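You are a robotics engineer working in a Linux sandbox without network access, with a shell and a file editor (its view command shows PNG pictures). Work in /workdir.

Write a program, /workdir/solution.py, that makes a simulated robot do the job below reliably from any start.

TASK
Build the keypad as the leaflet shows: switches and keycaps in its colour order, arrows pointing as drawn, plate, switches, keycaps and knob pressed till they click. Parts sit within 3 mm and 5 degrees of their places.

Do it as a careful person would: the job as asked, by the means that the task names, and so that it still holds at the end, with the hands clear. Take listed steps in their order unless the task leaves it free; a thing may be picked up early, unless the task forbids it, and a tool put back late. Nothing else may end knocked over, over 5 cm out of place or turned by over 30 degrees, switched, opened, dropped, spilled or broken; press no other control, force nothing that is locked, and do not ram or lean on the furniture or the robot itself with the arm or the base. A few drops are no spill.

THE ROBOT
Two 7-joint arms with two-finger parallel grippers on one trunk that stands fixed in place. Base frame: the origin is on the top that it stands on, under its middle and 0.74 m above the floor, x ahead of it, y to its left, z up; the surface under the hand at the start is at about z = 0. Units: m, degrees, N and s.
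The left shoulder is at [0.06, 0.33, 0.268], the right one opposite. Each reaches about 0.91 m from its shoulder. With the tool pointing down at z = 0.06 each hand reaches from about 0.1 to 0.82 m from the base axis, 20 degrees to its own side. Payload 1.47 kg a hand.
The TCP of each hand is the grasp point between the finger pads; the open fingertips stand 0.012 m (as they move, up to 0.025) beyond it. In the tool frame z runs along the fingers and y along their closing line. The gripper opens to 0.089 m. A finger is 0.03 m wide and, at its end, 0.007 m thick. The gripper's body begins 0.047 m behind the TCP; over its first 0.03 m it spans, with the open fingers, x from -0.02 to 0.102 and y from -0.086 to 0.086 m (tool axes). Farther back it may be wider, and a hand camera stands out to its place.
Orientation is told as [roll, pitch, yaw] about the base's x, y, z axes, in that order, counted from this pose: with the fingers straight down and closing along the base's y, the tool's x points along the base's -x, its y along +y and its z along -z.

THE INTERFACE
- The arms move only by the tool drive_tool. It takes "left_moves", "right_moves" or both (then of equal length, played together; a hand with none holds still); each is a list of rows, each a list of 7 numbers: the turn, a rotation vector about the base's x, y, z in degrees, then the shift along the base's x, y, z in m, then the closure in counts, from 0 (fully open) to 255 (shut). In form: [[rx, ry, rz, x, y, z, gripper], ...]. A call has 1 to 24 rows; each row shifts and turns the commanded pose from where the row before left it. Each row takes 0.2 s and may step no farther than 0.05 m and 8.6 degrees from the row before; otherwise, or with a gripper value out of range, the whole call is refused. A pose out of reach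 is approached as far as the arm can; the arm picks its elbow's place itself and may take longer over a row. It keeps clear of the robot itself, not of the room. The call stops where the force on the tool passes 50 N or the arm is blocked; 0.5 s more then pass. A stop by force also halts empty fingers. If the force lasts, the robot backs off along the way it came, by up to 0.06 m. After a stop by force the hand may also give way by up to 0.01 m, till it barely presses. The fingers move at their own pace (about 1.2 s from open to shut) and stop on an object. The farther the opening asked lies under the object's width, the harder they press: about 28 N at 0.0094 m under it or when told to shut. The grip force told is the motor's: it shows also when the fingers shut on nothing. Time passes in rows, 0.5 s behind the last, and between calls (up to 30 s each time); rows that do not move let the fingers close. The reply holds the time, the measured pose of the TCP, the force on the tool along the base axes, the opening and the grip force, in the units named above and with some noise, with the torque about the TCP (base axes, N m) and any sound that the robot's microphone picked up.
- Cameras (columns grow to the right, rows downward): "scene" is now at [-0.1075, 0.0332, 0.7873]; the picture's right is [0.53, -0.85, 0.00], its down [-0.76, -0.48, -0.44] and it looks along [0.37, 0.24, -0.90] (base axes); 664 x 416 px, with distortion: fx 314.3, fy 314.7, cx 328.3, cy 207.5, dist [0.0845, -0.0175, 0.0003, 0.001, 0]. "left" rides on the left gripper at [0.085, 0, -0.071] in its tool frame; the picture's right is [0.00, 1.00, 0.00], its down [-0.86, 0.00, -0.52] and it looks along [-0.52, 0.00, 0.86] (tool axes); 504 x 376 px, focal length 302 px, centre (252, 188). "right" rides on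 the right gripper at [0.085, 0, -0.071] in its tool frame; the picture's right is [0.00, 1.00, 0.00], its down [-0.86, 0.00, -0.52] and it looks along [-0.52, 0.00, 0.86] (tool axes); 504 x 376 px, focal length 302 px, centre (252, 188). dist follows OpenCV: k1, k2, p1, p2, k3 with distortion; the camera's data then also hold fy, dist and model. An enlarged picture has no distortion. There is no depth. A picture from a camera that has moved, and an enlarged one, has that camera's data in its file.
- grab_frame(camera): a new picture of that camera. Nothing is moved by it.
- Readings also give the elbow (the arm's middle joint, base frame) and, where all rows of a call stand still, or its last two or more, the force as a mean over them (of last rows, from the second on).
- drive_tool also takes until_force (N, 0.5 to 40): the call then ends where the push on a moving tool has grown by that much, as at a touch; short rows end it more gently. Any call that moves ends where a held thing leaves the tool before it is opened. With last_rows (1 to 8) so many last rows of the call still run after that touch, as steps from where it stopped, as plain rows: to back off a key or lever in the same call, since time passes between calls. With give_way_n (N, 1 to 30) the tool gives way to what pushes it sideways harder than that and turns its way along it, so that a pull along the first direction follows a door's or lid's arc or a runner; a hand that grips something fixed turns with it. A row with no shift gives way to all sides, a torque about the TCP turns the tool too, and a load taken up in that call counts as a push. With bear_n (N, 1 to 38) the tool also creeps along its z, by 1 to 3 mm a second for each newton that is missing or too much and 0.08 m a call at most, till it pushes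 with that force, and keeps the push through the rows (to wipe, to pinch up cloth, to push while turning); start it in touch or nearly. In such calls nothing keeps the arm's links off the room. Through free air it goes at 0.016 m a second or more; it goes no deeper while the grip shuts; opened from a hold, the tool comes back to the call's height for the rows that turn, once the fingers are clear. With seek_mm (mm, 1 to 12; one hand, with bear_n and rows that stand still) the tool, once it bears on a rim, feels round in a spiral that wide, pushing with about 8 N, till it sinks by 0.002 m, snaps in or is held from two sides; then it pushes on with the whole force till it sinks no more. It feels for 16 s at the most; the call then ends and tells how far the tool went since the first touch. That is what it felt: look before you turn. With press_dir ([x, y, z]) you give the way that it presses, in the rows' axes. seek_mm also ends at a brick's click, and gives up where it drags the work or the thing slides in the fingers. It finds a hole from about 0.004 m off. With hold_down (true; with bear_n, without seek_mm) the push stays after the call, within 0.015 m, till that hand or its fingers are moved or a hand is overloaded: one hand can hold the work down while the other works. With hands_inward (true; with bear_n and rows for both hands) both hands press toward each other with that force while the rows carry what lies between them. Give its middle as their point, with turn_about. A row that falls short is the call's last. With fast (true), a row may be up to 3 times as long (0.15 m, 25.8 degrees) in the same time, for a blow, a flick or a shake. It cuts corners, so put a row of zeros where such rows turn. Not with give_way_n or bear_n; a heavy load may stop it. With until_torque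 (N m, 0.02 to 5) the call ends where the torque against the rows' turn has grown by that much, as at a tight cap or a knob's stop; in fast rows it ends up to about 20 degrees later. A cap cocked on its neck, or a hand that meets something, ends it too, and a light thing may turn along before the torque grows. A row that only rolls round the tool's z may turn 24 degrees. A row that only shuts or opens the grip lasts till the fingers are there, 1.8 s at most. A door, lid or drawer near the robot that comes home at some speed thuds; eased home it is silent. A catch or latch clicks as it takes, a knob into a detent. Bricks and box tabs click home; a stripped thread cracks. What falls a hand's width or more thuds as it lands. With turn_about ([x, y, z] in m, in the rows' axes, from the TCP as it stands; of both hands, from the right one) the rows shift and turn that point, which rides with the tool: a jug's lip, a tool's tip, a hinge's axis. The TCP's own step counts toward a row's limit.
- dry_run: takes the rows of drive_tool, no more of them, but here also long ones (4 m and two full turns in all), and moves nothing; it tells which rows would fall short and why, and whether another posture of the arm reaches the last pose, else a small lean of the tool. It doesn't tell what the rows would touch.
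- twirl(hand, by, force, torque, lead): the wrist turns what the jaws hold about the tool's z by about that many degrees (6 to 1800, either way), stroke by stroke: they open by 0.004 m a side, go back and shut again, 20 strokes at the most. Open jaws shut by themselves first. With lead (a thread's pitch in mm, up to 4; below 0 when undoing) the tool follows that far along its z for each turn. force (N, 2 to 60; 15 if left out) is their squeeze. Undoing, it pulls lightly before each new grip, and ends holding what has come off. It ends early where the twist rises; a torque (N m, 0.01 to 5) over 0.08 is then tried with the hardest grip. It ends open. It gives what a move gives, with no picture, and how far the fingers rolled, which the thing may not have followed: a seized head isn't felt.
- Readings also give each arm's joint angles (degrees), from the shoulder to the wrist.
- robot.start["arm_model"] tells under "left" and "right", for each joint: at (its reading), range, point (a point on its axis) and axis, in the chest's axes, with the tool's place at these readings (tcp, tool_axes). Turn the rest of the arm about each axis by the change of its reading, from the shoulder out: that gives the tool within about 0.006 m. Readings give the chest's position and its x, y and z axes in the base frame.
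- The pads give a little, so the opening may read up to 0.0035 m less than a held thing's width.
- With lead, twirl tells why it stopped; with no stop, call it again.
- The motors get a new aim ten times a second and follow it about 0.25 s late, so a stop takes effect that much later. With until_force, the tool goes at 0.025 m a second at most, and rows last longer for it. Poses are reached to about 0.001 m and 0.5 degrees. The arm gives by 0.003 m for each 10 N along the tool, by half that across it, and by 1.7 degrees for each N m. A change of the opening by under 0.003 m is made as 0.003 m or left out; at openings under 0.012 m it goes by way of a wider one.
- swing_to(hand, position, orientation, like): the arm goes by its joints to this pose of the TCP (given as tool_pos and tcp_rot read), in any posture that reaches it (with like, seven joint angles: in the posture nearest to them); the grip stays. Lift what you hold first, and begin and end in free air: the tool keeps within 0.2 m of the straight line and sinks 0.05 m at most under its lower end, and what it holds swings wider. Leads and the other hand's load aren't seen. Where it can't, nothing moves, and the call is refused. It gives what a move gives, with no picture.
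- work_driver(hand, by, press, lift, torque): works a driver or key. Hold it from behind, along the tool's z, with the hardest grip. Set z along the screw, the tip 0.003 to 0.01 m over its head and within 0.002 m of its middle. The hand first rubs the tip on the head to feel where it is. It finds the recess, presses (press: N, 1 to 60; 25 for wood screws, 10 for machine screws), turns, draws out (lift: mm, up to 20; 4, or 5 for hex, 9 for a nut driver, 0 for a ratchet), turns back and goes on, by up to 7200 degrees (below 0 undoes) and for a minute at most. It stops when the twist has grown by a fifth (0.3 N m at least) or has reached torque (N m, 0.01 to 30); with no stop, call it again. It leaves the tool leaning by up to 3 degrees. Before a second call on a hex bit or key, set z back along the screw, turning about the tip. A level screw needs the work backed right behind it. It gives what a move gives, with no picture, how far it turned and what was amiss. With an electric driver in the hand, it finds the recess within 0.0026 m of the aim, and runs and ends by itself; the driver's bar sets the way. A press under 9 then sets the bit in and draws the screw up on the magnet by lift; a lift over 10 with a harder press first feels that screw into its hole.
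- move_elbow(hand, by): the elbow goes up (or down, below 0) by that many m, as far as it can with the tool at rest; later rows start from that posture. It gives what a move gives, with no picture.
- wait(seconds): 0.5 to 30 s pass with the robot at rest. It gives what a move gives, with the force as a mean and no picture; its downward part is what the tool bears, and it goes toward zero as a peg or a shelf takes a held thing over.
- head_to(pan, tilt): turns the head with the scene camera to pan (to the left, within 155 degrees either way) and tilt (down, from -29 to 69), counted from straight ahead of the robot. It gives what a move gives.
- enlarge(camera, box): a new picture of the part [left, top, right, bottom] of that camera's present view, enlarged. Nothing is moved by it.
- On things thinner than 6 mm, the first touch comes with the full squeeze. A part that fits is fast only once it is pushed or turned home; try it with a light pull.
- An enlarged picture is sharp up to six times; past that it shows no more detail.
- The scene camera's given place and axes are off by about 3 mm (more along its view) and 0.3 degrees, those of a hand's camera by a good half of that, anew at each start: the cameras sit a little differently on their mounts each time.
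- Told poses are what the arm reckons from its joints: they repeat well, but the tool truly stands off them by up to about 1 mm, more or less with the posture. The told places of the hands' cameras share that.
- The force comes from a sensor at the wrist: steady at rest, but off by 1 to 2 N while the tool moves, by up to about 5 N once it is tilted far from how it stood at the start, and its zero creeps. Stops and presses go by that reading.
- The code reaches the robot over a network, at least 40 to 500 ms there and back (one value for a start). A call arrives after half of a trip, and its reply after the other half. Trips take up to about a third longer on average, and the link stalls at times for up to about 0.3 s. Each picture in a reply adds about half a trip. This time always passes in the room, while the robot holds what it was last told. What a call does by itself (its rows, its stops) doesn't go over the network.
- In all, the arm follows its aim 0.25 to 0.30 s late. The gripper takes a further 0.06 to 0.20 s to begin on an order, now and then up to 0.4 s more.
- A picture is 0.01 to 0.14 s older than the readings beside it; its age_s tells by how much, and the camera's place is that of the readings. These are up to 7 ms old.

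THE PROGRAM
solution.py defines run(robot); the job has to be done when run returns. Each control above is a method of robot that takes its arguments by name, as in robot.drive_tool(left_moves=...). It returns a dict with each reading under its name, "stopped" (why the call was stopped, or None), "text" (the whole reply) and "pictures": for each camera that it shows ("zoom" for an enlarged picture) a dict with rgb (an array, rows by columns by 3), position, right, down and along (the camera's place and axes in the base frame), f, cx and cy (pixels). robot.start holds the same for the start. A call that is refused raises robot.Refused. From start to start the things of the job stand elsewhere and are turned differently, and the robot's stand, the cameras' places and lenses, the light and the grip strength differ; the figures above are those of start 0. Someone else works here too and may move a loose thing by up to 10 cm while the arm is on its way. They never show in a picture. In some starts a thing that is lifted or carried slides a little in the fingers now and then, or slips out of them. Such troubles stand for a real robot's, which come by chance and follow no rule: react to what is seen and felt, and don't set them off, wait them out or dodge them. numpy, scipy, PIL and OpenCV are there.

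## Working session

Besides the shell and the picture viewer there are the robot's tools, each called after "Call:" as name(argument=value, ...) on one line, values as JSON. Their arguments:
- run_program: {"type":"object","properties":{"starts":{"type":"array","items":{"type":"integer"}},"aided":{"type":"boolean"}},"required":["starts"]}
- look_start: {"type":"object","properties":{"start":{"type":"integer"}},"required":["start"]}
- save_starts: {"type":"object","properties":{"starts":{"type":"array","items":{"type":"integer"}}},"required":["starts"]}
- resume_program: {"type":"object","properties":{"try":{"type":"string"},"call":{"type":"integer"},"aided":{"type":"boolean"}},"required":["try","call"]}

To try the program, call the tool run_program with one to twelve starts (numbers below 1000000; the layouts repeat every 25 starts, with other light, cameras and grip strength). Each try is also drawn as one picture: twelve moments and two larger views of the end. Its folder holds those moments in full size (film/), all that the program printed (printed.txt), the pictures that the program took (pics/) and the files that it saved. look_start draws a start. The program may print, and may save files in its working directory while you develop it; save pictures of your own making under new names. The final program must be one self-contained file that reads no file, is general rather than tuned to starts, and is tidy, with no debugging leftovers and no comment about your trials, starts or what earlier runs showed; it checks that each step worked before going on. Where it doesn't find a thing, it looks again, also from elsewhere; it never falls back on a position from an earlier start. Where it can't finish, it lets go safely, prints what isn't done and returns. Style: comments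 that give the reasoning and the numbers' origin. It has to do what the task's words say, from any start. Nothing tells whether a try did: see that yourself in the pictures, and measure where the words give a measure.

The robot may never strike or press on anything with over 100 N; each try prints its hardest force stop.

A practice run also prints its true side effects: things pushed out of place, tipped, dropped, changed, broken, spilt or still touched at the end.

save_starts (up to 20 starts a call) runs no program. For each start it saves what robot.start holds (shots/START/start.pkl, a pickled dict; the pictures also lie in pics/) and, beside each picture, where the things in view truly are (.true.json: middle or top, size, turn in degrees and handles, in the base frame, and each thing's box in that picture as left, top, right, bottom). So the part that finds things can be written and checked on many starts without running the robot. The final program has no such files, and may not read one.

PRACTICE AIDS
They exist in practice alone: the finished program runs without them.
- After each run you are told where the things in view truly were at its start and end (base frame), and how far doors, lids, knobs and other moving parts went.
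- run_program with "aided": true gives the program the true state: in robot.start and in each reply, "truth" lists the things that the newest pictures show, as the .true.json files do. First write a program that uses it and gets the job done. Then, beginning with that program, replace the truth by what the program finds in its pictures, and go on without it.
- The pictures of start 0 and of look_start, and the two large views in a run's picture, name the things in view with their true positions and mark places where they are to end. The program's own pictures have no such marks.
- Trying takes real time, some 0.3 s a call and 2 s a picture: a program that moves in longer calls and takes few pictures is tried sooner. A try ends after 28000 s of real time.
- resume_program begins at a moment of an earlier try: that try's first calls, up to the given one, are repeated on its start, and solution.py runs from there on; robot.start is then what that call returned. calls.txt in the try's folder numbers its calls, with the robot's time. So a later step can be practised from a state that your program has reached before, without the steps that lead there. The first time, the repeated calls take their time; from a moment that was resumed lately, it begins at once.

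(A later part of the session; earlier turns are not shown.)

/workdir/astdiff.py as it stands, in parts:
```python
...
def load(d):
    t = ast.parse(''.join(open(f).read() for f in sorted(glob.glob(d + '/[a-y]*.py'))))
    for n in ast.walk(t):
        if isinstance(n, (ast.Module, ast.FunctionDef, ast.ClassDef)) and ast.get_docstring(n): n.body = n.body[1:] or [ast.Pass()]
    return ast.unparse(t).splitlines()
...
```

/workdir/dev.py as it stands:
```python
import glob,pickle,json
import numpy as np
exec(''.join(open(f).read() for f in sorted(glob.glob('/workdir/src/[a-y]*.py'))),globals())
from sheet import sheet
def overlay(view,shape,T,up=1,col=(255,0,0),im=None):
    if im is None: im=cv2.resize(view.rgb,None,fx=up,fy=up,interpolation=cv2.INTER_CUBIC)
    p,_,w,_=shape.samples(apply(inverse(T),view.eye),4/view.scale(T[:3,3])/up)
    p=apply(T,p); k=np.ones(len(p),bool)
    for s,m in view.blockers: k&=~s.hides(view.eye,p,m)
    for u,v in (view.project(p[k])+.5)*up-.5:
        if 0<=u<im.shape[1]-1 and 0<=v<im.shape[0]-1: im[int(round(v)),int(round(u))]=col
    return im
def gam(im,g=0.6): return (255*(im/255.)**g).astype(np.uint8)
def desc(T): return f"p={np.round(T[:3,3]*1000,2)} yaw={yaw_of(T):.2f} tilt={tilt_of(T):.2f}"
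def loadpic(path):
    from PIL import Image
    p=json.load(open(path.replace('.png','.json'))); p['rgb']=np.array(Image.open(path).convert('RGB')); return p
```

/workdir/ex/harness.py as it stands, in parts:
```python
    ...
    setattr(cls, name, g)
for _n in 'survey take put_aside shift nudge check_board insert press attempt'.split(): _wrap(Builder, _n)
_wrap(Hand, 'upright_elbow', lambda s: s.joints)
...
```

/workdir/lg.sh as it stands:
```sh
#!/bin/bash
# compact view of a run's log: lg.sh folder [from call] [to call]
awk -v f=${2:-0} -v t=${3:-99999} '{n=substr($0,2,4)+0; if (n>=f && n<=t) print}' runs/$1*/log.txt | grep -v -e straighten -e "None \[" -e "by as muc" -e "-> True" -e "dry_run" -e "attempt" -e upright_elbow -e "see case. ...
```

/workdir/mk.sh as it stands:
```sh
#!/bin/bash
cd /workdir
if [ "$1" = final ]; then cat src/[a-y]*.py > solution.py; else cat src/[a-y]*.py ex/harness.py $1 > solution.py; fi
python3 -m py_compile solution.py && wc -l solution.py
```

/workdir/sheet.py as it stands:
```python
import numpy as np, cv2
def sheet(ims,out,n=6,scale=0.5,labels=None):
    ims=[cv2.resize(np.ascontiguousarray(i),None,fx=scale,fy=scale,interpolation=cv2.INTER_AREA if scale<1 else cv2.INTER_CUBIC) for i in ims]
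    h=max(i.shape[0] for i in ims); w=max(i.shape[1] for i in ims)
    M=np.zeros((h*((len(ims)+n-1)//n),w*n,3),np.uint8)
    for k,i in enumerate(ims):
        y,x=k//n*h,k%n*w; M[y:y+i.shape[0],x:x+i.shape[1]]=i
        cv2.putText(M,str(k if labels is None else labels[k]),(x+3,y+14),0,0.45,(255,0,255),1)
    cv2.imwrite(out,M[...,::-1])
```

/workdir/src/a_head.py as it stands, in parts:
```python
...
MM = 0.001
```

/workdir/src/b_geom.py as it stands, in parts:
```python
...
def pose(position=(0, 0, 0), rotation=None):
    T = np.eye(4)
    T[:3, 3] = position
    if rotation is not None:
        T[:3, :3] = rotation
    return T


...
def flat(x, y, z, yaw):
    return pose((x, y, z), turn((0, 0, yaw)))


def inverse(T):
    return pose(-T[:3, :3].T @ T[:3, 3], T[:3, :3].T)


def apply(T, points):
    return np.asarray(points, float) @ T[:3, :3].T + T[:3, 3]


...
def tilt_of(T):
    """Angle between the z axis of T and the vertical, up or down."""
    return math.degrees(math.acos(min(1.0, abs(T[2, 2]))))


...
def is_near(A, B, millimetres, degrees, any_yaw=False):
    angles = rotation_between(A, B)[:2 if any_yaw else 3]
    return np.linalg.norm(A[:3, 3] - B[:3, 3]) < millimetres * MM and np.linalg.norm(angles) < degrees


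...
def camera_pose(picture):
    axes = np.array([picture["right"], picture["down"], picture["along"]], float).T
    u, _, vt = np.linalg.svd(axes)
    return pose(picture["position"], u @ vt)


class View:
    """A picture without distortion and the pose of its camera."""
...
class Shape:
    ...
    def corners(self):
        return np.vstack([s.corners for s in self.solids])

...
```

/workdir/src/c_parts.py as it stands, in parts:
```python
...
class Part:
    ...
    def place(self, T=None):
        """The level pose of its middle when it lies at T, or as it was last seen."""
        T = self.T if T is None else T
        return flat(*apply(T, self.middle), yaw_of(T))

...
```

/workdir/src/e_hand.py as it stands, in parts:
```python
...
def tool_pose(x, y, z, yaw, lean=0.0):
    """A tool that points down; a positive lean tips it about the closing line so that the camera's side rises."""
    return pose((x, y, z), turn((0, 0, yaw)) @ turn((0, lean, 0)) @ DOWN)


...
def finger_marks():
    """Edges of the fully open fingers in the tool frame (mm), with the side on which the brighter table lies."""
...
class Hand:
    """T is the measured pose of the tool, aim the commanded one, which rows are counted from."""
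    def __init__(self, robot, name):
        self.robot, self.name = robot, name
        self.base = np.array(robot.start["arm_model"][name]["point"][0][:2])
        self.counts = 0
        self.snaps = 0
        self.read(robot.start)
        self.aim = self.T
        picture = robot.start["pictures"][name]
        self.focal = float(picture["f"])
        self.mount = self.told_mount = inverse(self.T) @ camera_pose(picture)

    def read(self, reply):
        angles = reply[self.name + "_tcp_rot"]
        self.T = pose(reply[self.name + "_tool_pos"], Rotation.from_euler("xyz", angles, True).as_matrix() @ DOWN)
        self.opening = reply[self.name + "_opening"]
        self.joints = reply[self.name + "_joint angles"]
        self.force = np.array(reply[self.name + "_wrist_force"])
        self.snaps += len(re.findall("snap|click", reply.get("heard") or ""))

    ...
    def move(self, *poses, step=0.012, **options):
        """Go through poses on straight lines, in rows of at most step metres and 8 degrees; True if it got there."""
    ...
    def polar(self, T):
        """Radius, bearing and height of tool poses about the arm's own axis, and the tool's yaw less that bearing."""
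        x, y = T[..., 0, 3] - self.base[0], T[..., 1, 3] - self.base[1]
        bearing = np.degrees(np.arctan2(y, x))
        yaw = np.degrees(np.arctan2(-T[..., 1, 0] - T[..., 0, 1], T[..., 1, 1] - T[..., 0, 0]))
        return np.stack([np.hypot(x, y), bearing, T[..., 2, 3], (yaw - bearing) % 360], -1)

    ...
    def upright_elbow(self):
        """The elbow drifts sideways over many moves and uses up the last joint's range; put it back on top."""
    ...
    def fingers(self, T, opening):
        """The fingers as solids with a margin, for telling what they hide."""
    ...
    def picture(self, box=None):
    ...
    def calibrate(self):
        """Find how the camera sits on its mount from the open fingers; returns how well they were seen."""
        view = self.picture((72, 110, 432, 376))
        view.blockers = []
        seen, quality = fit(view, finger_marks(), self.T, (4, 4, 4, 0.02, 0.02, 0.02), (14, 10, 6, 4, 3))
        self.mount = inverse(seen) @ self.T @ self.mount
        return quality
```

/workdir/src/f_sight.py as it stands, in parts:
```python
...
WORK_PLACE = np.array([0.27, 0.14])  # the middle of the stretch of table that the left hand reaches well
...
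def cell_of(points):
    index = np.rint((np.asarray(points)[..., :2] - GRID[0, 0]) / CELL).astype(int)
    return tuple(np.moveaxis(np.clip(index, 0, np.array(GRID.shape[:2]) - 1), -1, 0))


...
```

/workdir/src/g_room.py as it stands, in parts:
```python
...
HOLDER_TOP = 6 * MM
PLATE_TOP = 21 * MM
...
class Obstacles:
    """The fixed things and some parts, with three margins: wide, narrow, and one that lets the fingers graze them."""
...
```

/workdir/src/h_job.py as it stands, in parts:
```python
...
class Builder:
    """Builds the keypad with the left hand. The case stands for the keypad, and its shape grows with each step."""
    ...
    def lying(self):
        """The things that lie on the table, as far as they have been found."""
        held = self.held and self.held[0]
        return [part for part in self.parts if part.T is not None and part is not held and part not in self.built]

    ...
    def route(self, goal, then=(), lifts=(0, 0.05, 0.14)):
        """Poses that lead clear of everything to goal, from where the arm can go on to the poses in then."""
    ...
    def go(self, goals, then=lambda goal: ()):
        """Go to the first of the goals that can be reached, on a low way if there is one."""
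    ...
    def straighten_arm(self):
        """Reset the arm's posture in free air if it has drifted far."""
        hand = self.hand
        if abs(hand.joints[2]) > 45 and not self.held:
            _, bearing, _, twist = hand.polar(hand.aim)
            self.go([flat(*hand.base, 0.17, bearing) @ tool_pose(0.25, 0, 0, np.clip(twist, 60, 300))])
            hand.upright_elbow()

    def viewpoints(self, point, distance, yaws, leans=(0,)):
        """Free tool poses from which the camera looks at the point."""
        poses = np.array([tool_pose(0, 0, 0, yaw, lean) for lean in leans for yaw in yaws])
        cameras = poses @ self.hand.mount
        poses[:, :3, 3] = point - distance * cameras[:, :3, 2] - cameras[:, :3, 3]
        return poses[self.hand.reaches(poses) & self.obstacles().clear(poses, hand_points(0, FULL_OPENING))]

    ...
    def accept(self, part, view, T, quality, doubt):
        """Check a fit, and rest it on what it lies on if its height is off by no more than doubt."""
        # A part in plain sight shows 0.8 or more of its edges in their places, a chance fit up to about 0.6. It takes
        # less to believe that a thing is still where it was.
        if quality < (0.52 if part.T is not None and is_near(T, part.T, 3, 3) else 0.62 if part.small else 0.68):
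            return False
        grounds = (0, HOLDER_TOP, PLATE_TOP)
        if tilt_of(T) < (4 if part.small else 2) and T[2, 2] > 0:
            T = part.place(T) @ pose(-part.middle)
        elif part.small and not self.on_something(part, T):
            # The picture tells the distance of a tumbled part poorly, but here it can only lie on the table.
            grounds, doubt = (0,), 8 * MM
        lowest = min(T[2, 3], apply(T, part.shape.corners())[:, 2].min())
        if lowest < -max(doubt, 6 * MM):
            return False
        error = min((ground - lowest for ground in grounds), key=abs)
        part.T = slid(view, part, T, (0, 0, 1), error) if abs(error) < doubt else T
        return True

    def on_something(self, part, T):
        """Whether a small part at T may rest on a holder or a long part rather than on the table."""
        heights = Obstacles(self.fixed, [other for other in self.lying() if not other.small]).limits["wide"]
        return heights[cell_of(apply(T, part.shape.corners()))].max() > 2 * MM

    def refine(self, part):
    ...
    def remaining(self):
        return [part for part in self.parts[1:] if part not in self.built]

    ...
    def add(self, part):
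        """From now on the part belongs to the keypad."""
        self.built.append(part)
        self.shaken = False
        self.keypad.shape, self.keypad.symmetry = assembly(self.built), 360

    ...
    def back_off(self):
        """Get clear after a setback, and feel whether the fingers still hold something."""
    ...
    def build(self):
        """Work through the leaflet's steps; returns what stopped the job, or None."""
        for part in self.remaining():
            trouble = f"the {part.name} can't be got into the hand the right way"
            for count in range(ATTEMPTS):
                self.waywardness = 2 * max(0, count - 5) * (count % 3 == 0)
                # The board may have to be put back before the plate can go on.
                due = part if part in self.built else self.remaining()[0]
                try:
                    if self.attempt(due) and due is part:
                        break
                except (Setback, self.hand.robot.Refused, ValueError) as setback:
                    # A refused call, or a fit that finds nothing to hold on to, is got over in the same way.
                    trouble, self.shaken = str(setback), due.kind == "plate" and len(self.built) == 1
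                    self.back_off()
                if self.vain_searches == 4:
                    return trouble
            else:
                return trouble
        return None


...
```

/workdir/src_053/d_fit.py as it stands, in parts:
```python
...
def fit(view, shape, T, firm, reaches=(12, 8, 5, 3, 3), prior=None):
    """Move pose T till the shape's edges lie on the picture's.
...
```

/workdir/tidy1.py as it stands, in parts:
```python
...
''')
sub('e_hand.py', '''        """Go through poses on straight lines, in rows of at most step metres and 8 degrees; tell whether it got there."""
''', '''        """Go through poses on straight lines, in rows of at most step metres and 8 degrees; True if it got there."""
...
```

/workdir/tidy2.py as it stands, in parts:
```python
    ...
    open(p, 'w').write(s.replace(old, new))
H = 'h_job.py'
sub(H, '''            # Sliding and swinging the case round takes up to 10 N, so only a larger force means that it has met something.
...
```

```bash
cd /workdir && cat > t40.py <<'EOF'
from dev import *
import os
def mount_of(run):
    p = loadpic(run + '/pics/000_left.png'); return p
TOLD = None
st = pickle.load(open(sorted(glob.glob('shots/*/start.pkl'))[0], 'rb'))
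class R: start = st
h = Hand(R, 'left'); TOLD = h.told_mount
print(np.round(TOLD, 4))
def calviews():
    seen = set()
    for run in sorted(glob.glob('runs/0[3-9][0-9]_start*')):
        s = run.split('start')[1]
        for f in sorted(glob.glob(run + '/pics/*_zoom.png'))[:1]:
            p = loadpic(f)
            if abs(p['cy'] - 112.8) < 3 and abs(p['cx'] - 252) < 3 and s not in seen:
                seen.add(s); yield run, View(p, TOLD)
if __name__ == '__main__':
    ims = []
    for run, v in calviews():
        T, q = fit(v, finger_marks(), np.eye(4), (4, 4, 4, 0.02, 0.02, 0.02), (14, 10, 6, 4, 3))
        gs = [pose(np.array(d) * MM) for d in product((-3, 0, 3), repeat=3)]
        fs = [fit(v, finger_marks(), g, (4, 4, 4, 0.02, 0.02, 0.02), (10, 6, 4, 3), np.eye(4)) for g in gs]
        T2, q2 = max(fs, key=lambda f: f[1])
        print(run[5:], np.round(T[:3, 3] / MM, 1), f'{q:.2f}', '|', np.round(T2[:3, 3] / MM, 1), f'{q2:.2f}', '<<<<' if np.linalg.norm(T[:3,3]-T2[:3,3]) > .5*MM else '')
        if run.endswith('83'):
            from PIL import Image
            Image.fromarray(np.hstack([overlay(v, finger_marks(), T, 2, im=gam(cv2.resize(v.rgb, None, fx=2, fy=2))), overlay(v, finger_marks(), T2, 2, im=gam(cv2.resize(v.rgb, None, fx=2, fy=2)))])).save('v.png')
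EOF
python3 t40.py
```

```text
[[-5.000e-04 -8.563e-01 -5.165e-01  8.480e-02]
 [ 1.000e+00 -6.000e-04  0.000e+00 -3.000e-04]
 [-4.000e-04 -5.165e-01  8.563e-01 -7.050e-02]
 [ 0.000e+00  0.000e+00  0.000e+00  1.000e+00]]
030_start0 [-2.  -1.9  2.3] 0.96 | [-2.  -1.9  2.3] 0.96 
030_start1 [ 0.3  0.6 -0.3] 0.99 | [ 0.3  0.6 -0.3] 0.99 
030_start2 [-0.1 -0.5 -0.1] 0.94 | [-0.1 -0.5 -0.1] 0.94 
030_start3 [1.8 0.7 0.5] 0.96 | [1.8 0.7 0.5] 0.96 
036_start4 [-0.7 -1.5  0.9] 0.98 | [-0.7 -1.5  0.9] 0.98 
036_start5 [ 0.7 -0.5 -1. ] 0.97 | [ 0.7 -0.5 -1. ] 0.97 
036_start6 [ 3.2 -0.9 -3.9] 0.89 | [ 3.2 -0.9 -3.9] 0.89 
036_start7 [ 1.   0.6 -1.3] 0.99 | [ 1.   0.6 -1.3] 0.99 
037_start10 [-1.4 -0.6  0.9] 0.95 | [-1.4 -0.6  0.9] 0.95 
037_start11 [-0.   0.3  0.6] 0.99 | [-0.   0.3  0.6] 0.99 
037_start25 [-1.  -0.3  1. ] 0.95 | [-1.  -0.3  1. ] 0.95 
037_start28 [ 1.8 -1.4  0.1] 0.96 | [ 1.8 -1.4  0.1] 0.96 
037_start8 [1.5 0.1 0.9] 0.89 | [1.5 0.1 0.9] 0.89 
037_start9 [ 0.3  0.6 -1.1] 0.97 | [ 0.3  0.6 -1.1] 0.98 
038_start26 [-0.6 -1.   2.4] 0.99 | [-0.6 -1.   2.4] 0.99 
038_start27 [ 0.9 -1.7 -2.3] 0.95 | [ 0.9 -1.7 -2.3] 0.95 
038_start30 [ 1.2 -1.1 -3.4] 0.96 | [ 1.2 -1.1 -3.4] 0.96 
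038_start33 [ 1.7  0.2 -1.5] 0.98 | [ 1.7  0.2 -1.5] 0.98 
043_start29 [ 1.  -1.2 -1.2] 0.99 | [ 1.  -1.2 -1.2] 0.99 
043_start32 [ 0.1 -0.4 -2.8] 0.98 | [ 0.1 -0.4 -2.8] 0.98 
045_start31 [-1.8  0.4  0.7] 0.96 | [-1.8  0.4  0.7] 0.96 
045_start34 [-2.2  1.5  1.5] 0.96 | [-2.2  1.5  1.5] 0.96 
045_start35 [ 1.   1.7 -2.6] 0.99 | [ 1.   1.7 -2.6] 0.99 
046_start50 [-2.2 -0.4  0.3] 0.98 | [-2.2 -0.4  0.3] 0.98 
046_start51 [-0.6 -0.4  0.6] 0.99 | [-0.6 -0.4  0.6] 0.99 
046_start52 [-1.7 -0.4 -1.1] 0.98 | [-1.7 -0.4 -1.1] 0.98 
046_start53 [ 2.9 -0.1 -1.3] 0.98 | [ 2.9 -0.1 -1.3] 0.98 
053_start54 [ 0.5 -2.4 -2.5] 0.98 | [ 0.5 -2.4 -2.5] 0.98 
053_start55 [-1.2 -0.1  1.2] 0.97 | [-1.2 -0.1  1.2] 0.97 
053_start56 [ 0.5  0.2 -2.1] 0.97 | [ 0.5  0.2 -2.1] 0.97 
053_start57 [-0.6 -1.5  0.2] 0.94 | [-0.6 -1.5  0.2] 0.94 
053_start58 [-1.5 -0.5  0.8] 0.98 | [-1.5 -0.5  0.8] 0.98 
053_start59 [-1.6 -0.8 -0.6] 0.95 | [-1.6 -0.8 -0.6] 0.95 
053_start60 [-0.1 -0.6 -1.1] 0.97 | [-0.1 -0.6 -1.1] 0.97 
053_start61 [1.2 0.2 0.3] 0.99 | [1.2 0.2 0.3] 0.99 
054_start75 [-0.3 -0.1 -2.7] 0.95 | [-0.3 -0.1 -2.7] 0.95 
054_start76 [-2.8 -0.6  3.8] 0.96 | [-2.8 -0.6  3.9] 0.96 
054_start77 [ 1.1  1.3 -2. ] 0.97 | [ 1.1  1.3 -2. ] 0.97 
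054_start78 [-0.2  0.7 -0. ] 0.98 | [-0.2  0.7 -0. ] 0.98 
054_start79 [-1.7  1.  -0.9] 1.00 | [-1.7  1.  -0.9] 1.00 
054_start80 [-3.3  0.9 -0.1] 0.99 | [-3.3  0.9 -0.1] 0.99 
054_start81 [-1.2 -0.2  0.7] 0.87 | [-1.2 -0.2  0.7] 0.87 
054_start82 [ 0.1 -1.4  1.1] 0.99 | [ 0.1 -1.4  1.1] 0.99 
054_start83 [-3.9 -1.1  2.7] 0.49 | [-0.4 -3.5 -1.8] 0.99 <<<<
054_start84 [-1.   1.8  3. ] 0.93 | [-1.   1.8  3. ] 0.93 
054_start85 [-0.5 -0.5 -1.3] 0.98 | [-0.5 -0.5 -1.3] 0.98 
054_start86 [-1.7  0.7  1.3] 0.97 | [-1.7  0.7  1.3] 0.97 
```

View /workdir/v.png

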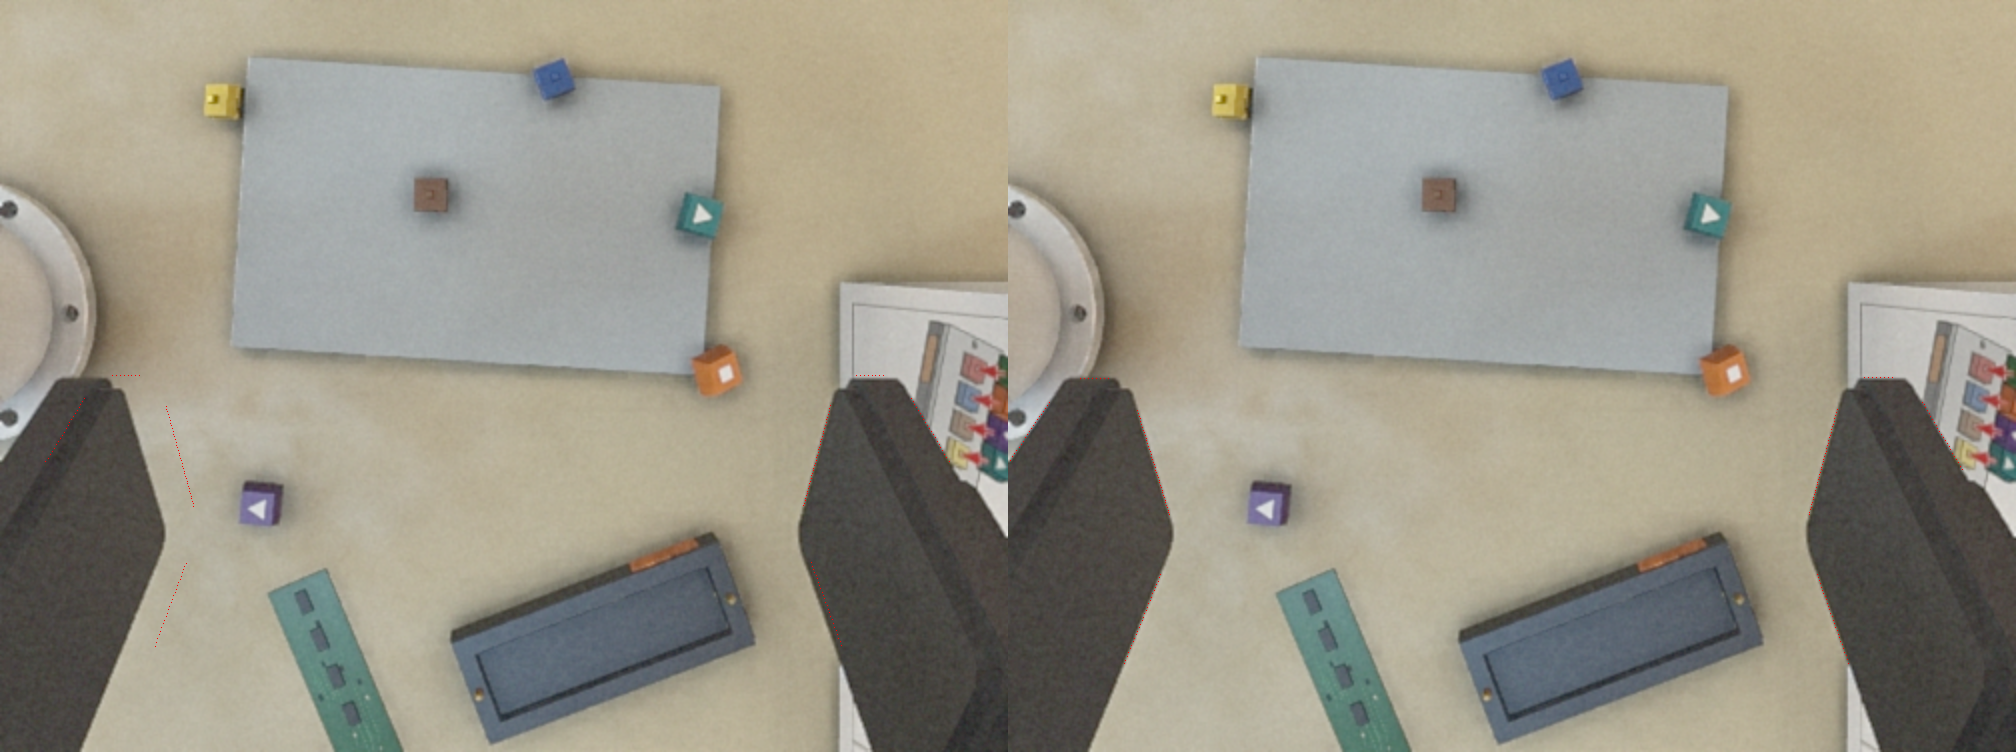

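```bash
cd /workdir && cat > ed.py <<'EOF'
def sub(f, old, new):
    p = '/workdir/' + (f if '/' in f else 'src/' + f); s = open(p).read()
    assert s.count(old) == 1, (f, s.count(old), old)
    open(p, 'w').write(s.replace(old, new))
H = 'h_job.py'
EOF
cat > e1.py <<'EOF'
from ed import *
sub('e_hand.py', '''        """Find how the camera sits on its mount from the open fingers; returns how well they were seen."""
        view = self.picture((72, 110, 432, 376))
        view.blockers = []
        seen, quality = fit(view, finger_marks(), self.T, (4, 4, 4, 0.02, 0.02, 0.02), (14, 10, 6, 4, 3))
        self.mount = inverse(seen) @ self.T @ self.mount
        return quality
''', '''        """Find how the camera sits on its mount from the open fingers. The picture that shows them best counts."""
        view = self.picture((72, 110, 432, 376))
        view.blockers = []
        # It may sit several mm off in any direction, and one fit bridges only 2 mm.
        guesses = [self.T @ pose(np.multiply(offset, MM)) for offset in product((-4, 0, 4), (-5, -2, 0, 2, 5), (-3, 3))]
        fits = [fit(view, finger_marks(), T, (4, 4, 4, 0.02, 0.02, 0.02), (14, 10, 6, 4, 3), self.T) for T in guesses]
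        seen, quality = max(fits, key=lambda found: found[1])
        if quality > self.mount_quality:
            self.mount, self.mount_quality = inverse(seen) @ self.T @ self.mount, quality
''')
sub('e_hand.py', '''        self.mount = self.told_mount = inverse(self.T) @ camera_pose(picture)
''', '''        self.mount = self.told_mount = inverse(self.T) @ camera_pose(picture)
        self.mount_quality = 0.65  # a fit has to show more than one finger's edges to replace the told mount
''')
sub(H, '''            self.go([flat(*hand.base, 0.17, bearing) @ tool_pose(0.25, 0, 0, np.clip(twist, 60, 300))])
''', '''            # Farther to the right than 55 degrees the mast is in the way.
            self.go([flat(*hand.base, 0.17, max(bearing, -55)) @ tool_pose(0.25, 0, 0, np.clip(twist, 60, 300))])
''')
sub(H, '''    def viewpoints(self,''', '''    def sidestep(self):
        """Get out of a tight corner by the free step of 7 cm that leads nearest to the air over the work place."""
        steps = [0.07 * np.array(step) / np.linalg.norm(step) for step in product((1, 0, -1), repeat=3) if any(step)]
        goals = [pose(step) @ self.hand.aim for step in steps if step[2] >= 0]
        goals.sort(key=lambda T: np.linalg.norm(T[:3, 3] - (*WORK_PLACE, 0.2)))
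        poses = next(filter(None, (self.route(goal, lifts=(0,)) for goal in goals)), None)
        if poses:
            self.hand.move(*poses)

    def viewpoints(self,''')
sub(H, '''                due = part if part in self.built else self.remaining()[0]
''', '''                due, before = part if part in self.built else self.remaining()[0], self.hand.aim
''')
sub(H, '''                    self.back_off()
''', '''                    self.back_off()
                    if is_near(self.hand.aim, before, 5, 5):
                        self.sidestep()
''')
EOF
python3 e1.py && cat > t41.py <<'EOF'
from t40 import *
import time
rng = np.random.default_rng(0); bad = n = 0; t0 = time.time()
for run, v in calviews():
    gs = [pose(np.array(d) * MM) for d in product((-3, 0, 3), repeat=3)]
    T0, q0 = max((fit(v, finger_marks(), g, (4, 4, 4, 0.02, 0.02, 0.02), (10, 6, 4, 3), np.eye(4)) for g in gs), key=lambda f: f[1])
    for k in range(4):
        e = rng.normal(0, 3, 3); P0 = pose(T0[:3, 3] + e * MM)
        gs = [P0 @ pose(np.multiply(o, MM)) for o in product((-4, 0, 4), (-5, -2, 0, 2, 5), (-3, 3))]
        T, q = max((fit(v, finger_marks(), g, (4, 4, 4, 0.02, 0.02, 0.02), (14, 10, 6, 4, 3), P0) for g in gs), key=lambda f: f[1])
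        d = np.linalg.norm(T[:3, 3] - T0[:3, 3]) / MM; n += 1
        if d > .15: bad += 1; print(run, np.round(e, 1), round(d, 2), round(q, 2), round(q0, 2))
print(bad, n, (time.time() - t0) / n)
EOF
python3 t41.py; cat rs.py
```

```text
[[-5.000e-04 -8.563e-01 -5.165e-01  8.480e-02]
 [ 1.000e+00 -6.000e-04  0.000e+00 -3.000e-04]
 [-4.000e-04 -5.165e-01  8.563e-01 -7.050e-02]
 [ 0.000e+00  0.000e+00  0.000e+00  1.000e+00]]
runs/043_start32 [-2.9 -9.3 -3.4] 6.74 0.48 0.98
runs/046_start52 [-11.3   0.8  -0.1] 7.51 0.59 0.98
runs/054_start79 [ -0.8 -11.7   1.4] 15.59 0.36 1.0
3 188 0.10678613185882568
"""rs.py RUN CALL [nparts] [extra.py]: solution.py that resumes from the attempt that began after that call"""
import sys,pickle,glob,base64,os
d=glob.glob(f'runs/{sys.argv[1]}*')[0]; S=pickle.load(open(d+'/states.pkl','rb'))
if len(sys.argv)<3: print(sorted(S)); sys.exit()
n=int(sys.argv[2]); k=int(sys.argv[3]) if len(sys.argv)>3 else 99
open('ex/resume.py','w').write(f'''
def _run(robot):
    _S['n'] = {n}
    b = _restore(robot, base64.b64decode({base64.b64encode(S[n])!r}))
    todo = b.remaining()[:{k}]; rem = b.remaining; first = [1]
    b.remaining = lambda: (todo if first and first.pop() else rem())
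    print(b.build()); b.empty_hand(); b.hand.move(b.hand.aim @ pose((0, 0, -0.08)))
''' + (open(sys.argv[4]).read() if len(sys.argv)>4 else ''))
os.system('./mk.sh ex/resume.py'); print(os.path.basename(d), n)
```

```bash
cd /workdir && sed -i "s/for _n in 'survey take put_aside shift nudge check_board insert press attempt'/for _n in 'survey take put_aside shift nudge check_board insert press attempt sidestep'/" ex/harness.py && cat > ex/oldstraight.py <<'EOF'
def _sa(self):
    hand = self.hand
    if abs(hand.joints[2]) > 45 and not self.held:
        _, bearing, _, twist = hand.polar(hand.aim)
        self.go([flat(*hand.base, 0.17, bearing) @ tool_pose(0.25, 0, 0, np.clip(twist, 60, 300))])
        hand.upright_elbow()
Builder.straighten_arm = _sa
EOF
python3 rs.py 054_start77 64 1 ex/oldstraight.py
```

```text
2122 solution.py
054_start77 64
```

Call:
resume_program(try="054_start77", call=64)

```text
start 77: the program ran to its end; ended at 302 s after 111 calls; force stops 0; side effects: none; picture: runs/055_start77/film.png
truly, at the start (base frame, m): keypad case middle [0.203, 0.164, 0.01], turned 5.0 degrees; keypad board middle [0.112, -0.052, 0.017], turned -121.0 degrees; switch plate middle [0.217, 0.027, 0.017], turned -96.0 degrees; red key switch middle [0.372, 0.222, 0.008], turned 153.0 degrees; blue key switch middle [0.325, 0.253, 0.008], turned -65.0 degrees; brown key switch middle [0.345, 0.421, 0.014], turned 9.0 degrees; green keycap middle [0.332, 0.33, 0.012], turned 116.0 degrees; orange keycap middle [0.058, 0.13, 0.006], turned 57.0 degrees; purple keycap middle [0.306, 0.149, 0.006], turned 79.0 degrees; volume knob middle [0.107, 0.203, 0.008], turned -78.0 degrees; leaflet middle [0.499, 0.188, 0.133], turned -90.0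 degrees; phone case pack middle [0.698, -0.034, 0.248], turned -90.0 degrees; earphone pack middle [0.687, -0.187, 0.248], turned -90.0 degrees; plate holder middle [0.217, 0.027, 0.007], turned -96.0 degrees; switch holder middle [0.248, 0.359, 0.003], turned -88.0 degrees; scrap tray middle [0.26, -0.19, 0.013], turned -90.0 degrees
truly, at the end (base frame, m): keypad case middle [0.203, 0.164, 0.01], turned 5.0 degrees; keypad board middle [0.204, 0.164, 0.022], turned 5.0 degrees; switch plate middle [0.217, 0.027, 0.017], turned -96.0 degrees; blue key switch middle [0.325, 0.253, 0.008], turned -65.0 degrees; brown key switch middle [0.345, 0.421, 0.014], turned 9.0 degrees; yellow key switch middle [0.259, 0.396, 0.014], turned -66.0 degrees; green keycap middle [0.332, 0.33, 0.012], turned 116.0 degrees; orange keycap middle [0.058, 0.13, 0.006], turned 57.0 degrees; purple keycap middle [0.306, 0.149, 0.006], turned 79.0 degrees; teal keycap middle [0.277, 0.472, 0.006], turned 95.0 degrees; volume knob middle [0.107, 0.203, 0.008], turned -78.0 degrees; plate holder middle [0.217, 0.027, 0.007], turned -96.0 degrees; switch holder middle [0.248, 0.359, 0.003], turned -88.0 degrees; leaflet middle [0.499, 0.188, 0.133], turned -90.0 degrees; clear dome middle [0.295, -0.503, 0.026], turned -90.0 degrees; leaflet middle [0.499, -0.4, 0.133], turned -90.0 degrees
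None
```

```bash
cd /workdir && ./lg.sh 055_start77 | head -60; for s in 75 76 80 84 85; do echo == $s; grep -B12 -A3 -e "fingers missed" -e "doesn't go" -e "has moved" runs/054_start$s/log.txt | sed -e 's/  */ /g' -e 's/tool-nominal //' -e 's/ j \[.*//' | grep -v -e straighten -e "None \[" -e "by as muc" | cut -c1-150 | head -40; done
```

```text
65 DRY 19 left hand would fall short row 4, 5, 6, 7, 8 (row 4: the arm would meet the other arm; short by 0.024 m and 0.0 degrees; another posture of 
66 DRY 21 left hand would fall short row 4, 5, 6, 7, 8, 21 (row 4: the arm would meet the other arm; short by 0.024 m and 0.0 degrees; another posture
67 DRY 22 left hand would fall short row 4, 5, 6, 7, 8 (row 4: the arm would meet the other arm; short by 0.024 m and 0.0 degrees; another posture of 
67 SETBACK the arm finds no way
67 sidestep
72 survey [1]
87 see board (106.6,-59.1,1.9 y-123.2 t4.6) q=0.87 OK
91 exam green keycap at (332.9,328.6,11.5 y115.6 t0.0) -> (332.9,327.8,6.1 y-153.0 t21.4) q=0.00
91 see green keycap (332.9,327.8,6.1 y-153.0 t21.4) q=0.00 NO 
95 exam green keycap at (106.5,-78.0,5.5 y0.0 t0.0) -> (101.4,-80.0,15.9 y118.2 t104.2) q=0.00
96 exam green keycap at (91.5,-105.0,5.5 y0.0 t0.0) -> (80.8,-100.0,-6.4 y-162.4 t119.6) q=0.00
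97 exam green keycap at (75.0,-82.5,5.5 y0.0 t0.0) -> (83.4,-91.9,6.8 y-4.5 t71.2) q=0.00
98 exam green keycap at (97.5,-51.0,5.5 y0.0 t0.0) -> (87.8,-61.0,3.9 y-27.6 t108.6) q=0.00
98 take board [2]
102 exam board at (107.7,-59.3,14.7 y-123.2 t0.0) -> (119.1,-45.6,-10.8 y-124.4 t37.4) q=0.34
102 see board (119.1,-45.6,-10.8 y-124.4 t37.4) q=0.34 NO 
106 exam board at (107.7,-59.3,14.7 y-123.2 t0.0) -> (93.2,-68.1,40.2 y-119.4 t57.5) q=0.26
106 see board (93.2,-68.1,40.2 y-119.4 t57.5) q=0.26 NO 
110 exam board at (107.7,-59.3,14.7 y-123.2 t0.0) -> (96.6,-51.0,-3.7 y-125.1 t36.2) q=0.31
110 see board (96.6,-51.0,-3.7 y-125.1 t36.2) q=0.31 NO 
114 exam board at (107.7,-59.3,14.7 y-123.2 t0.0) -> (100.2,-49.1,-3.1 y-149.8 t47.1) q=0.24
114 see board (100.2,-49.1,-3.1 y-149.8 t47.1) q=0.24 NO 
114 SETBACK the board has moved
114 survey [1]
128 see board (52.6,-66.6,5.4 y-137.6 t1.7) q=0.87 OK
128 take board [2]
129 DRY 24 left hand would fall short row 16, 17, 18, 19, 20, 21, 22, 23, 24 (row 16: the arm would meet the other arm; short by 0.008 m and 0.0 degre
130 DRY 24 left hand would fall short row 17, 18, 19, 20, 21, 22, 23, 24 (row 17: the arm would meet the other arm; short by 0.008 m and 0.0 degrees; 
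131 DRY 24 left hand would fall short row 17, 18, 19, 20, 21, 22, 23, 24 (row 17: the arm would meet the other arm; short by 0.007 m and 0.0 degrees; 
135 see board (49.0,-69.3,-0.7 y-137.2 t0.2) q=0.91 OK
139 see board (48.2,-70.8,1.3 y-136.7 t0.6) q=0.76 OK
141 grasp G(fine=False askew=0 c=8.1 (47.1,7.1,35.6 y0.0 t180.0)) world (19.1,-107.0,35.6 y81.1 t180.0)
143 gripped 5.7
144 put_aside
145 in hand board q=0.67 deg [-0.5 -0.5 0.3] mm [0.43 0.51 0.44] freez=1.24 op=5.7
150 -> False 
150 take board [2]
154 see board (175.0,-83.5,-0.6 y178.4 t0.2) q=0.88 OK
156 grasp G(fine=True askew=0 c=0.0 (32.0,0.0,29.8 y0.0 t180.0)) world (142.5,-82.6,29.8 y0.0 t180.0)
158 gripped 8.7
159 insert
164 in hand board q=0.55 deg [-0.4 -0.9 0.3] mm [ 0.49 -0.26 -1.95] freez=-1.81 op=8.7
165 psf (-0.7,-0.4,10.9 y0.2 t0.1) [ 0.1 -0.2 0.1]
166 keypad moved [ 0.38 -0.07] -0.0
168 psf (0.5,0.0,0.1 y-0.3 t0.3) [-0.2 0. 0.9]
168 psf (0.5,0.0,0.1 y-0.3 t0.3) [-0.2 0. 0.9]
168 psf (0.1,0.2,0.1 y-0.3 t0.3) [-0.2 0. 0.9]
174 seated True board (0.5,0.2,0.0 y-0.3 t0.1) q=0.85
175 END real 214 pics 26
== 75
[ 375 556] part in seat frame (-0.3,0.4,2.3 y-0.8 t0.9) [-1.8 -9.5 10. ]
[ 380 560] see case (363.4,173.4,0.1 y-175.1 t0.0) q=0.91 OK (363.4,173.4,0.0 y-175.1 t0.0)
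[ 381 560] in hand orange keycap q=0.61 deg [-2. -1. 0.] mm [ 0.13 0.01 -1.59] freez=-1.83 op=17.3
[ 382 563] part in seat frame (-0.6,-0.2,10.6 y-0.2 t0.1) [-1.4 0.2 -0.1]
[ 383 563] keypad moved [-0.09 0.11] 0.12
[ 385 567] part in seat frame (0.5,0.1,2.6 y0.2 t0.1) [-1.5 0.4 0.2]
[ 385 567] wiggle 1.500
[ 386 569] part in seat frame (0.5,0.4,2.2 y-0.0 t0.4) [-7.4 0.7 10.4]
[ 386 569] seek
[ 387 581] -> False 
[ 387 581] part in seat frame (-0.5,0.3,2.6 y-0.4 t1.2) [ 7.1 -0.1 4.6]
[ 389 584] SETBACK the orange keycap doesn't go into its seat
[ 391 586] gripped 17.3
[ 391 586] attempt orange keycap
== 76
[ 37 64] orient
[ 41 80] see case (268.2,158.3,0.4 y30.7 t0.0) q=0.88 OK (268.1,158.5,0.0 y30.7 t0.0)
[ 46 87] see case (268.4,157.3,0.6 y30.7 t0.1) q=0.87 OK (268.4,156.9,0.0 y30.7 t0.0)
[ 47 87] -> None (268.4,156.9,0.0 y30.7 t0.0)
[ 47 87] take board [2]
[ 51 94] see board (175.4,-57.9,4.4 y-37.6 t5.2) q=0.86 OK (175.4,-57.9,4.5 y-37.6 t5.2)
[ 53 96] grasp G(fine=True askew=0 c=0.0 (32.0,0.0,29.8 y0.0 t180.0)) world (198.0,-77.7,36.3 y-129.9 t174.8)
[ 55 102] gripped 9.0
[ 56 104] -> True 
[ 56 104] insert
[ 59 107] see case (260.1,158.1,0.0 y28.9 t0.0) q=0.28 NO 
[ 62 110] see case (249.8,149.2,0.0 y28.9 t0.0) q=0.15 NO 
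[ 62 110] SETBACK the case has moved
[ 64 112] gripped 9.0
[ 64 112] attempt board
== 80
[ 130 180] press red switch
[ 141 193] HEARD snap [-5.0, 5.3, 25.4]
[ 146 196] see case (298.4,159.6,0.2 y0.7 t0.0) q=0.95 OK (298.6,159.6,-0.0 y0.7 t0.0)
[ 147 196] seated True red switch (-0.0,-0.0,0.0 y0.1 t0.0) q=0.83
[ 147 196] -> True 
[ 147 196] attempt blue switch
[ 147 196] take blue switch [4]
[ 151 201] see blue switch (417.5,210.4,1.2 y30.9 t0.4) q=0.82 OK (418.2,210.9,0.0 y30.9 t0.0)
[ 153 205] grasp G(fine=True askew=0 c=0.0 (5.0,0.0,31.3 y0.0 t180.0)) world (413.9,208.3,31.3 y0.0 t180.0)
[ 156 212] SETBACK the fingers missed the blue switch
[ 157 213] attempt blue switch
[ 157 213] take blue switch [4]
[ 161 215] exam blue switch at (418.2,210.9,7.5 y30.9 t0.0) -> (420.1,211.3,-0.0 y30.0 t2.3) q=0.02
[ 161 215] see blue switch (420.1,211.3,-0.0 y30.0 t2.3) q=0.02 NO 
[ 165 217] exam blue switch at (418.2,210.9,7.5 y30.9 t0.0) -> (420.1,210.8,0.1 y29.4 t0.3) q=0.01
[ 165 217] see blue switch (420.1,210.8,0.1 y29.4 t0.3) q=0.01 NO 
[ 169 220] exam blue switch at (418.2,210.9,7.5 y30.9 t0.0) -> (421.7,215.0,-0.0 y33.4 t0.2) q=0.00
[ 169 220] see blue switch (421.7,215.0,-0.0 y33.4 t0.2) q=0.00 NO 
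[ 173 225] exam blue switch at (418.2,210.9,7.5 y30.9 t0.0) -> (419.5,212.9,-0.0 y28.5 t1.1) q=0.01
[ 173 225] see blue switch (419.5,212.9,-0.0 y28.5 t1.1) q=0.01 NO 
[ 173 225] SETBACK the blue switch has moved
[ 173 225] attempt blue switch
== 84
[ 189 262] see case (218.7,95.3,0.1 y89.2 t0.0) q=0.94 OK (218.7,95.4,0.0 y89.2 t0.0)
[ 190 262] seated True blue switch (0.2,0.1,0.0 y-0.0 t0.0) q=0.83
[ 190 262] -> True 
[ 190 262] attempt brown switch
[ 192 264] upright_elbow
[ 193 266] take brown switch [4]
[ 197 269] see brown switch (322.9,259.3,14.3 y25.2 t4.4) q=0.73 OK (322.9,259.3,14.3 y25.2 t4.4)
[ 199 274] grasp G(fine=True askew=0 c=0.0 (5.0,0.0,31.3 y0.0 t180.0)) world (324.3,257.1,45.8 y99.4 t175.6)
[ 201 279] gripped 3.0
[ 202 280] SETBACK the fingers missed the brown switch
[ 203 282] attempt brown switch
== 85
[ 64 108] -> False 
[ 64 108] attempt board
[ 64 108] take board [2]
[ 68 112] see board (191.9,122.8,-0.1 y17.2 t0.2) q=0.87 OK (192.0,122.9,0.0 y17.2 t0.0)
[ 69 112] see red switch (274.4,130.3,0.3 y57.6 t0.5) q=0.90 OK (274.3,130.3,0.0 y57.6 t0.0)
[ 71 114] grasp G(fine=True askew=0 c=0.0 (32.0,0.0,29.8 y0.0 t180.0)) world (222.6,132.3,29.8 y0.0 t180.0)
[ 73 120] gripped 8.7
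[ 74 122] -> True 
[ 74 122] insert
[ 78 129] see case (402.9,168.8,-0.1 y179.1 t0.0) q=0.93 OK (402.8,168.8,0.0 y179.1 t0.0)
[ 78 129] SETBACK the keypad has moved
[ 80 132] gripped 8.7
[ 80 132] attempt board
```

```bash
cd /workdir && grep -n "on_something" -r src ex/harness.py ex/chaos.py; cat > e2.py <<'EOF'
from ed import *
sub(H, '''        grounds = (0, HOLDER_TOP, PLATE_TOP)
        if tilt_of(T) < (4 if part.small else 2) and T[2, 2] > 0:
            T = part.place(T) @ pose(-part.middle)
        elif part.small and not self.on_something(part, T):
            # The picture tells the distance of a tumbled part poorly, but here it can only lie on the table.
            grounds, doubt = (0,), 8 * MM
        lowest = min(T[2, 3], apply(T, part.shape.corners())[:, 2].min())
        if lowest < -max(doubt, 6 * MM):
            return False
''', '''        level = tilt_of(T) < (4 if part.small else 2) and T[2, 2] > 0
        if level:
            T = part.place(T) @ pose(-part.middle)
        lowest = min(T[2, 3], apply(T, part.shape.corners())[:, 2].min())
        # The picture tells the distance of a small part poorly, above all of a tumbled one; but it can't float.
        grounds, support = (0, HOLDER_TOP, PLATE_TOP), self.support(part, T) if part.small else np.inf
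        if not level and support < MM:
            grounds, doubt = (0,), 8 * MM
        elif lowest > HOLDER_TOP > support - MM:
            grounds, doubt = (HOLDER_TOP,), 10 * MM
        if lowest < -max(doubt, 6 * MM):
            return False
''')
sub(H, '''    def on_something(self, part, T):
        """Whether a small part at T may rest on a holder or a long part rather than on the table."""
        heights = Obstacles(self.fixed, [other for other in self.lying() if not other.small]).limits["wide"]
        return heights[cell_of(apply(T, part.shape.corners()))].max() > 2 * MM
''', '''    def support(self, part, T):
        """The height of the highest thing that a small part at T may rest on."""
        heights = Obstacles(self.fixed, [other for other in self.lying() if not other.small]).limits["wide"]
        return heights[cell_of(apply(T, part.shape.corners()))].max() - MM
''')
EOF
python3 e2.py && awk 'length($0) > 120 { print FILENAME":"FNR": "length($0)": "$0 }' src/*.py; ./mk.sh
```

```text
src/h_job.py:232:        elif part.small and not self.on_something(part, T):
src/h_job.py:242:    def on_something(self, part, T):
2111 solution.py
```

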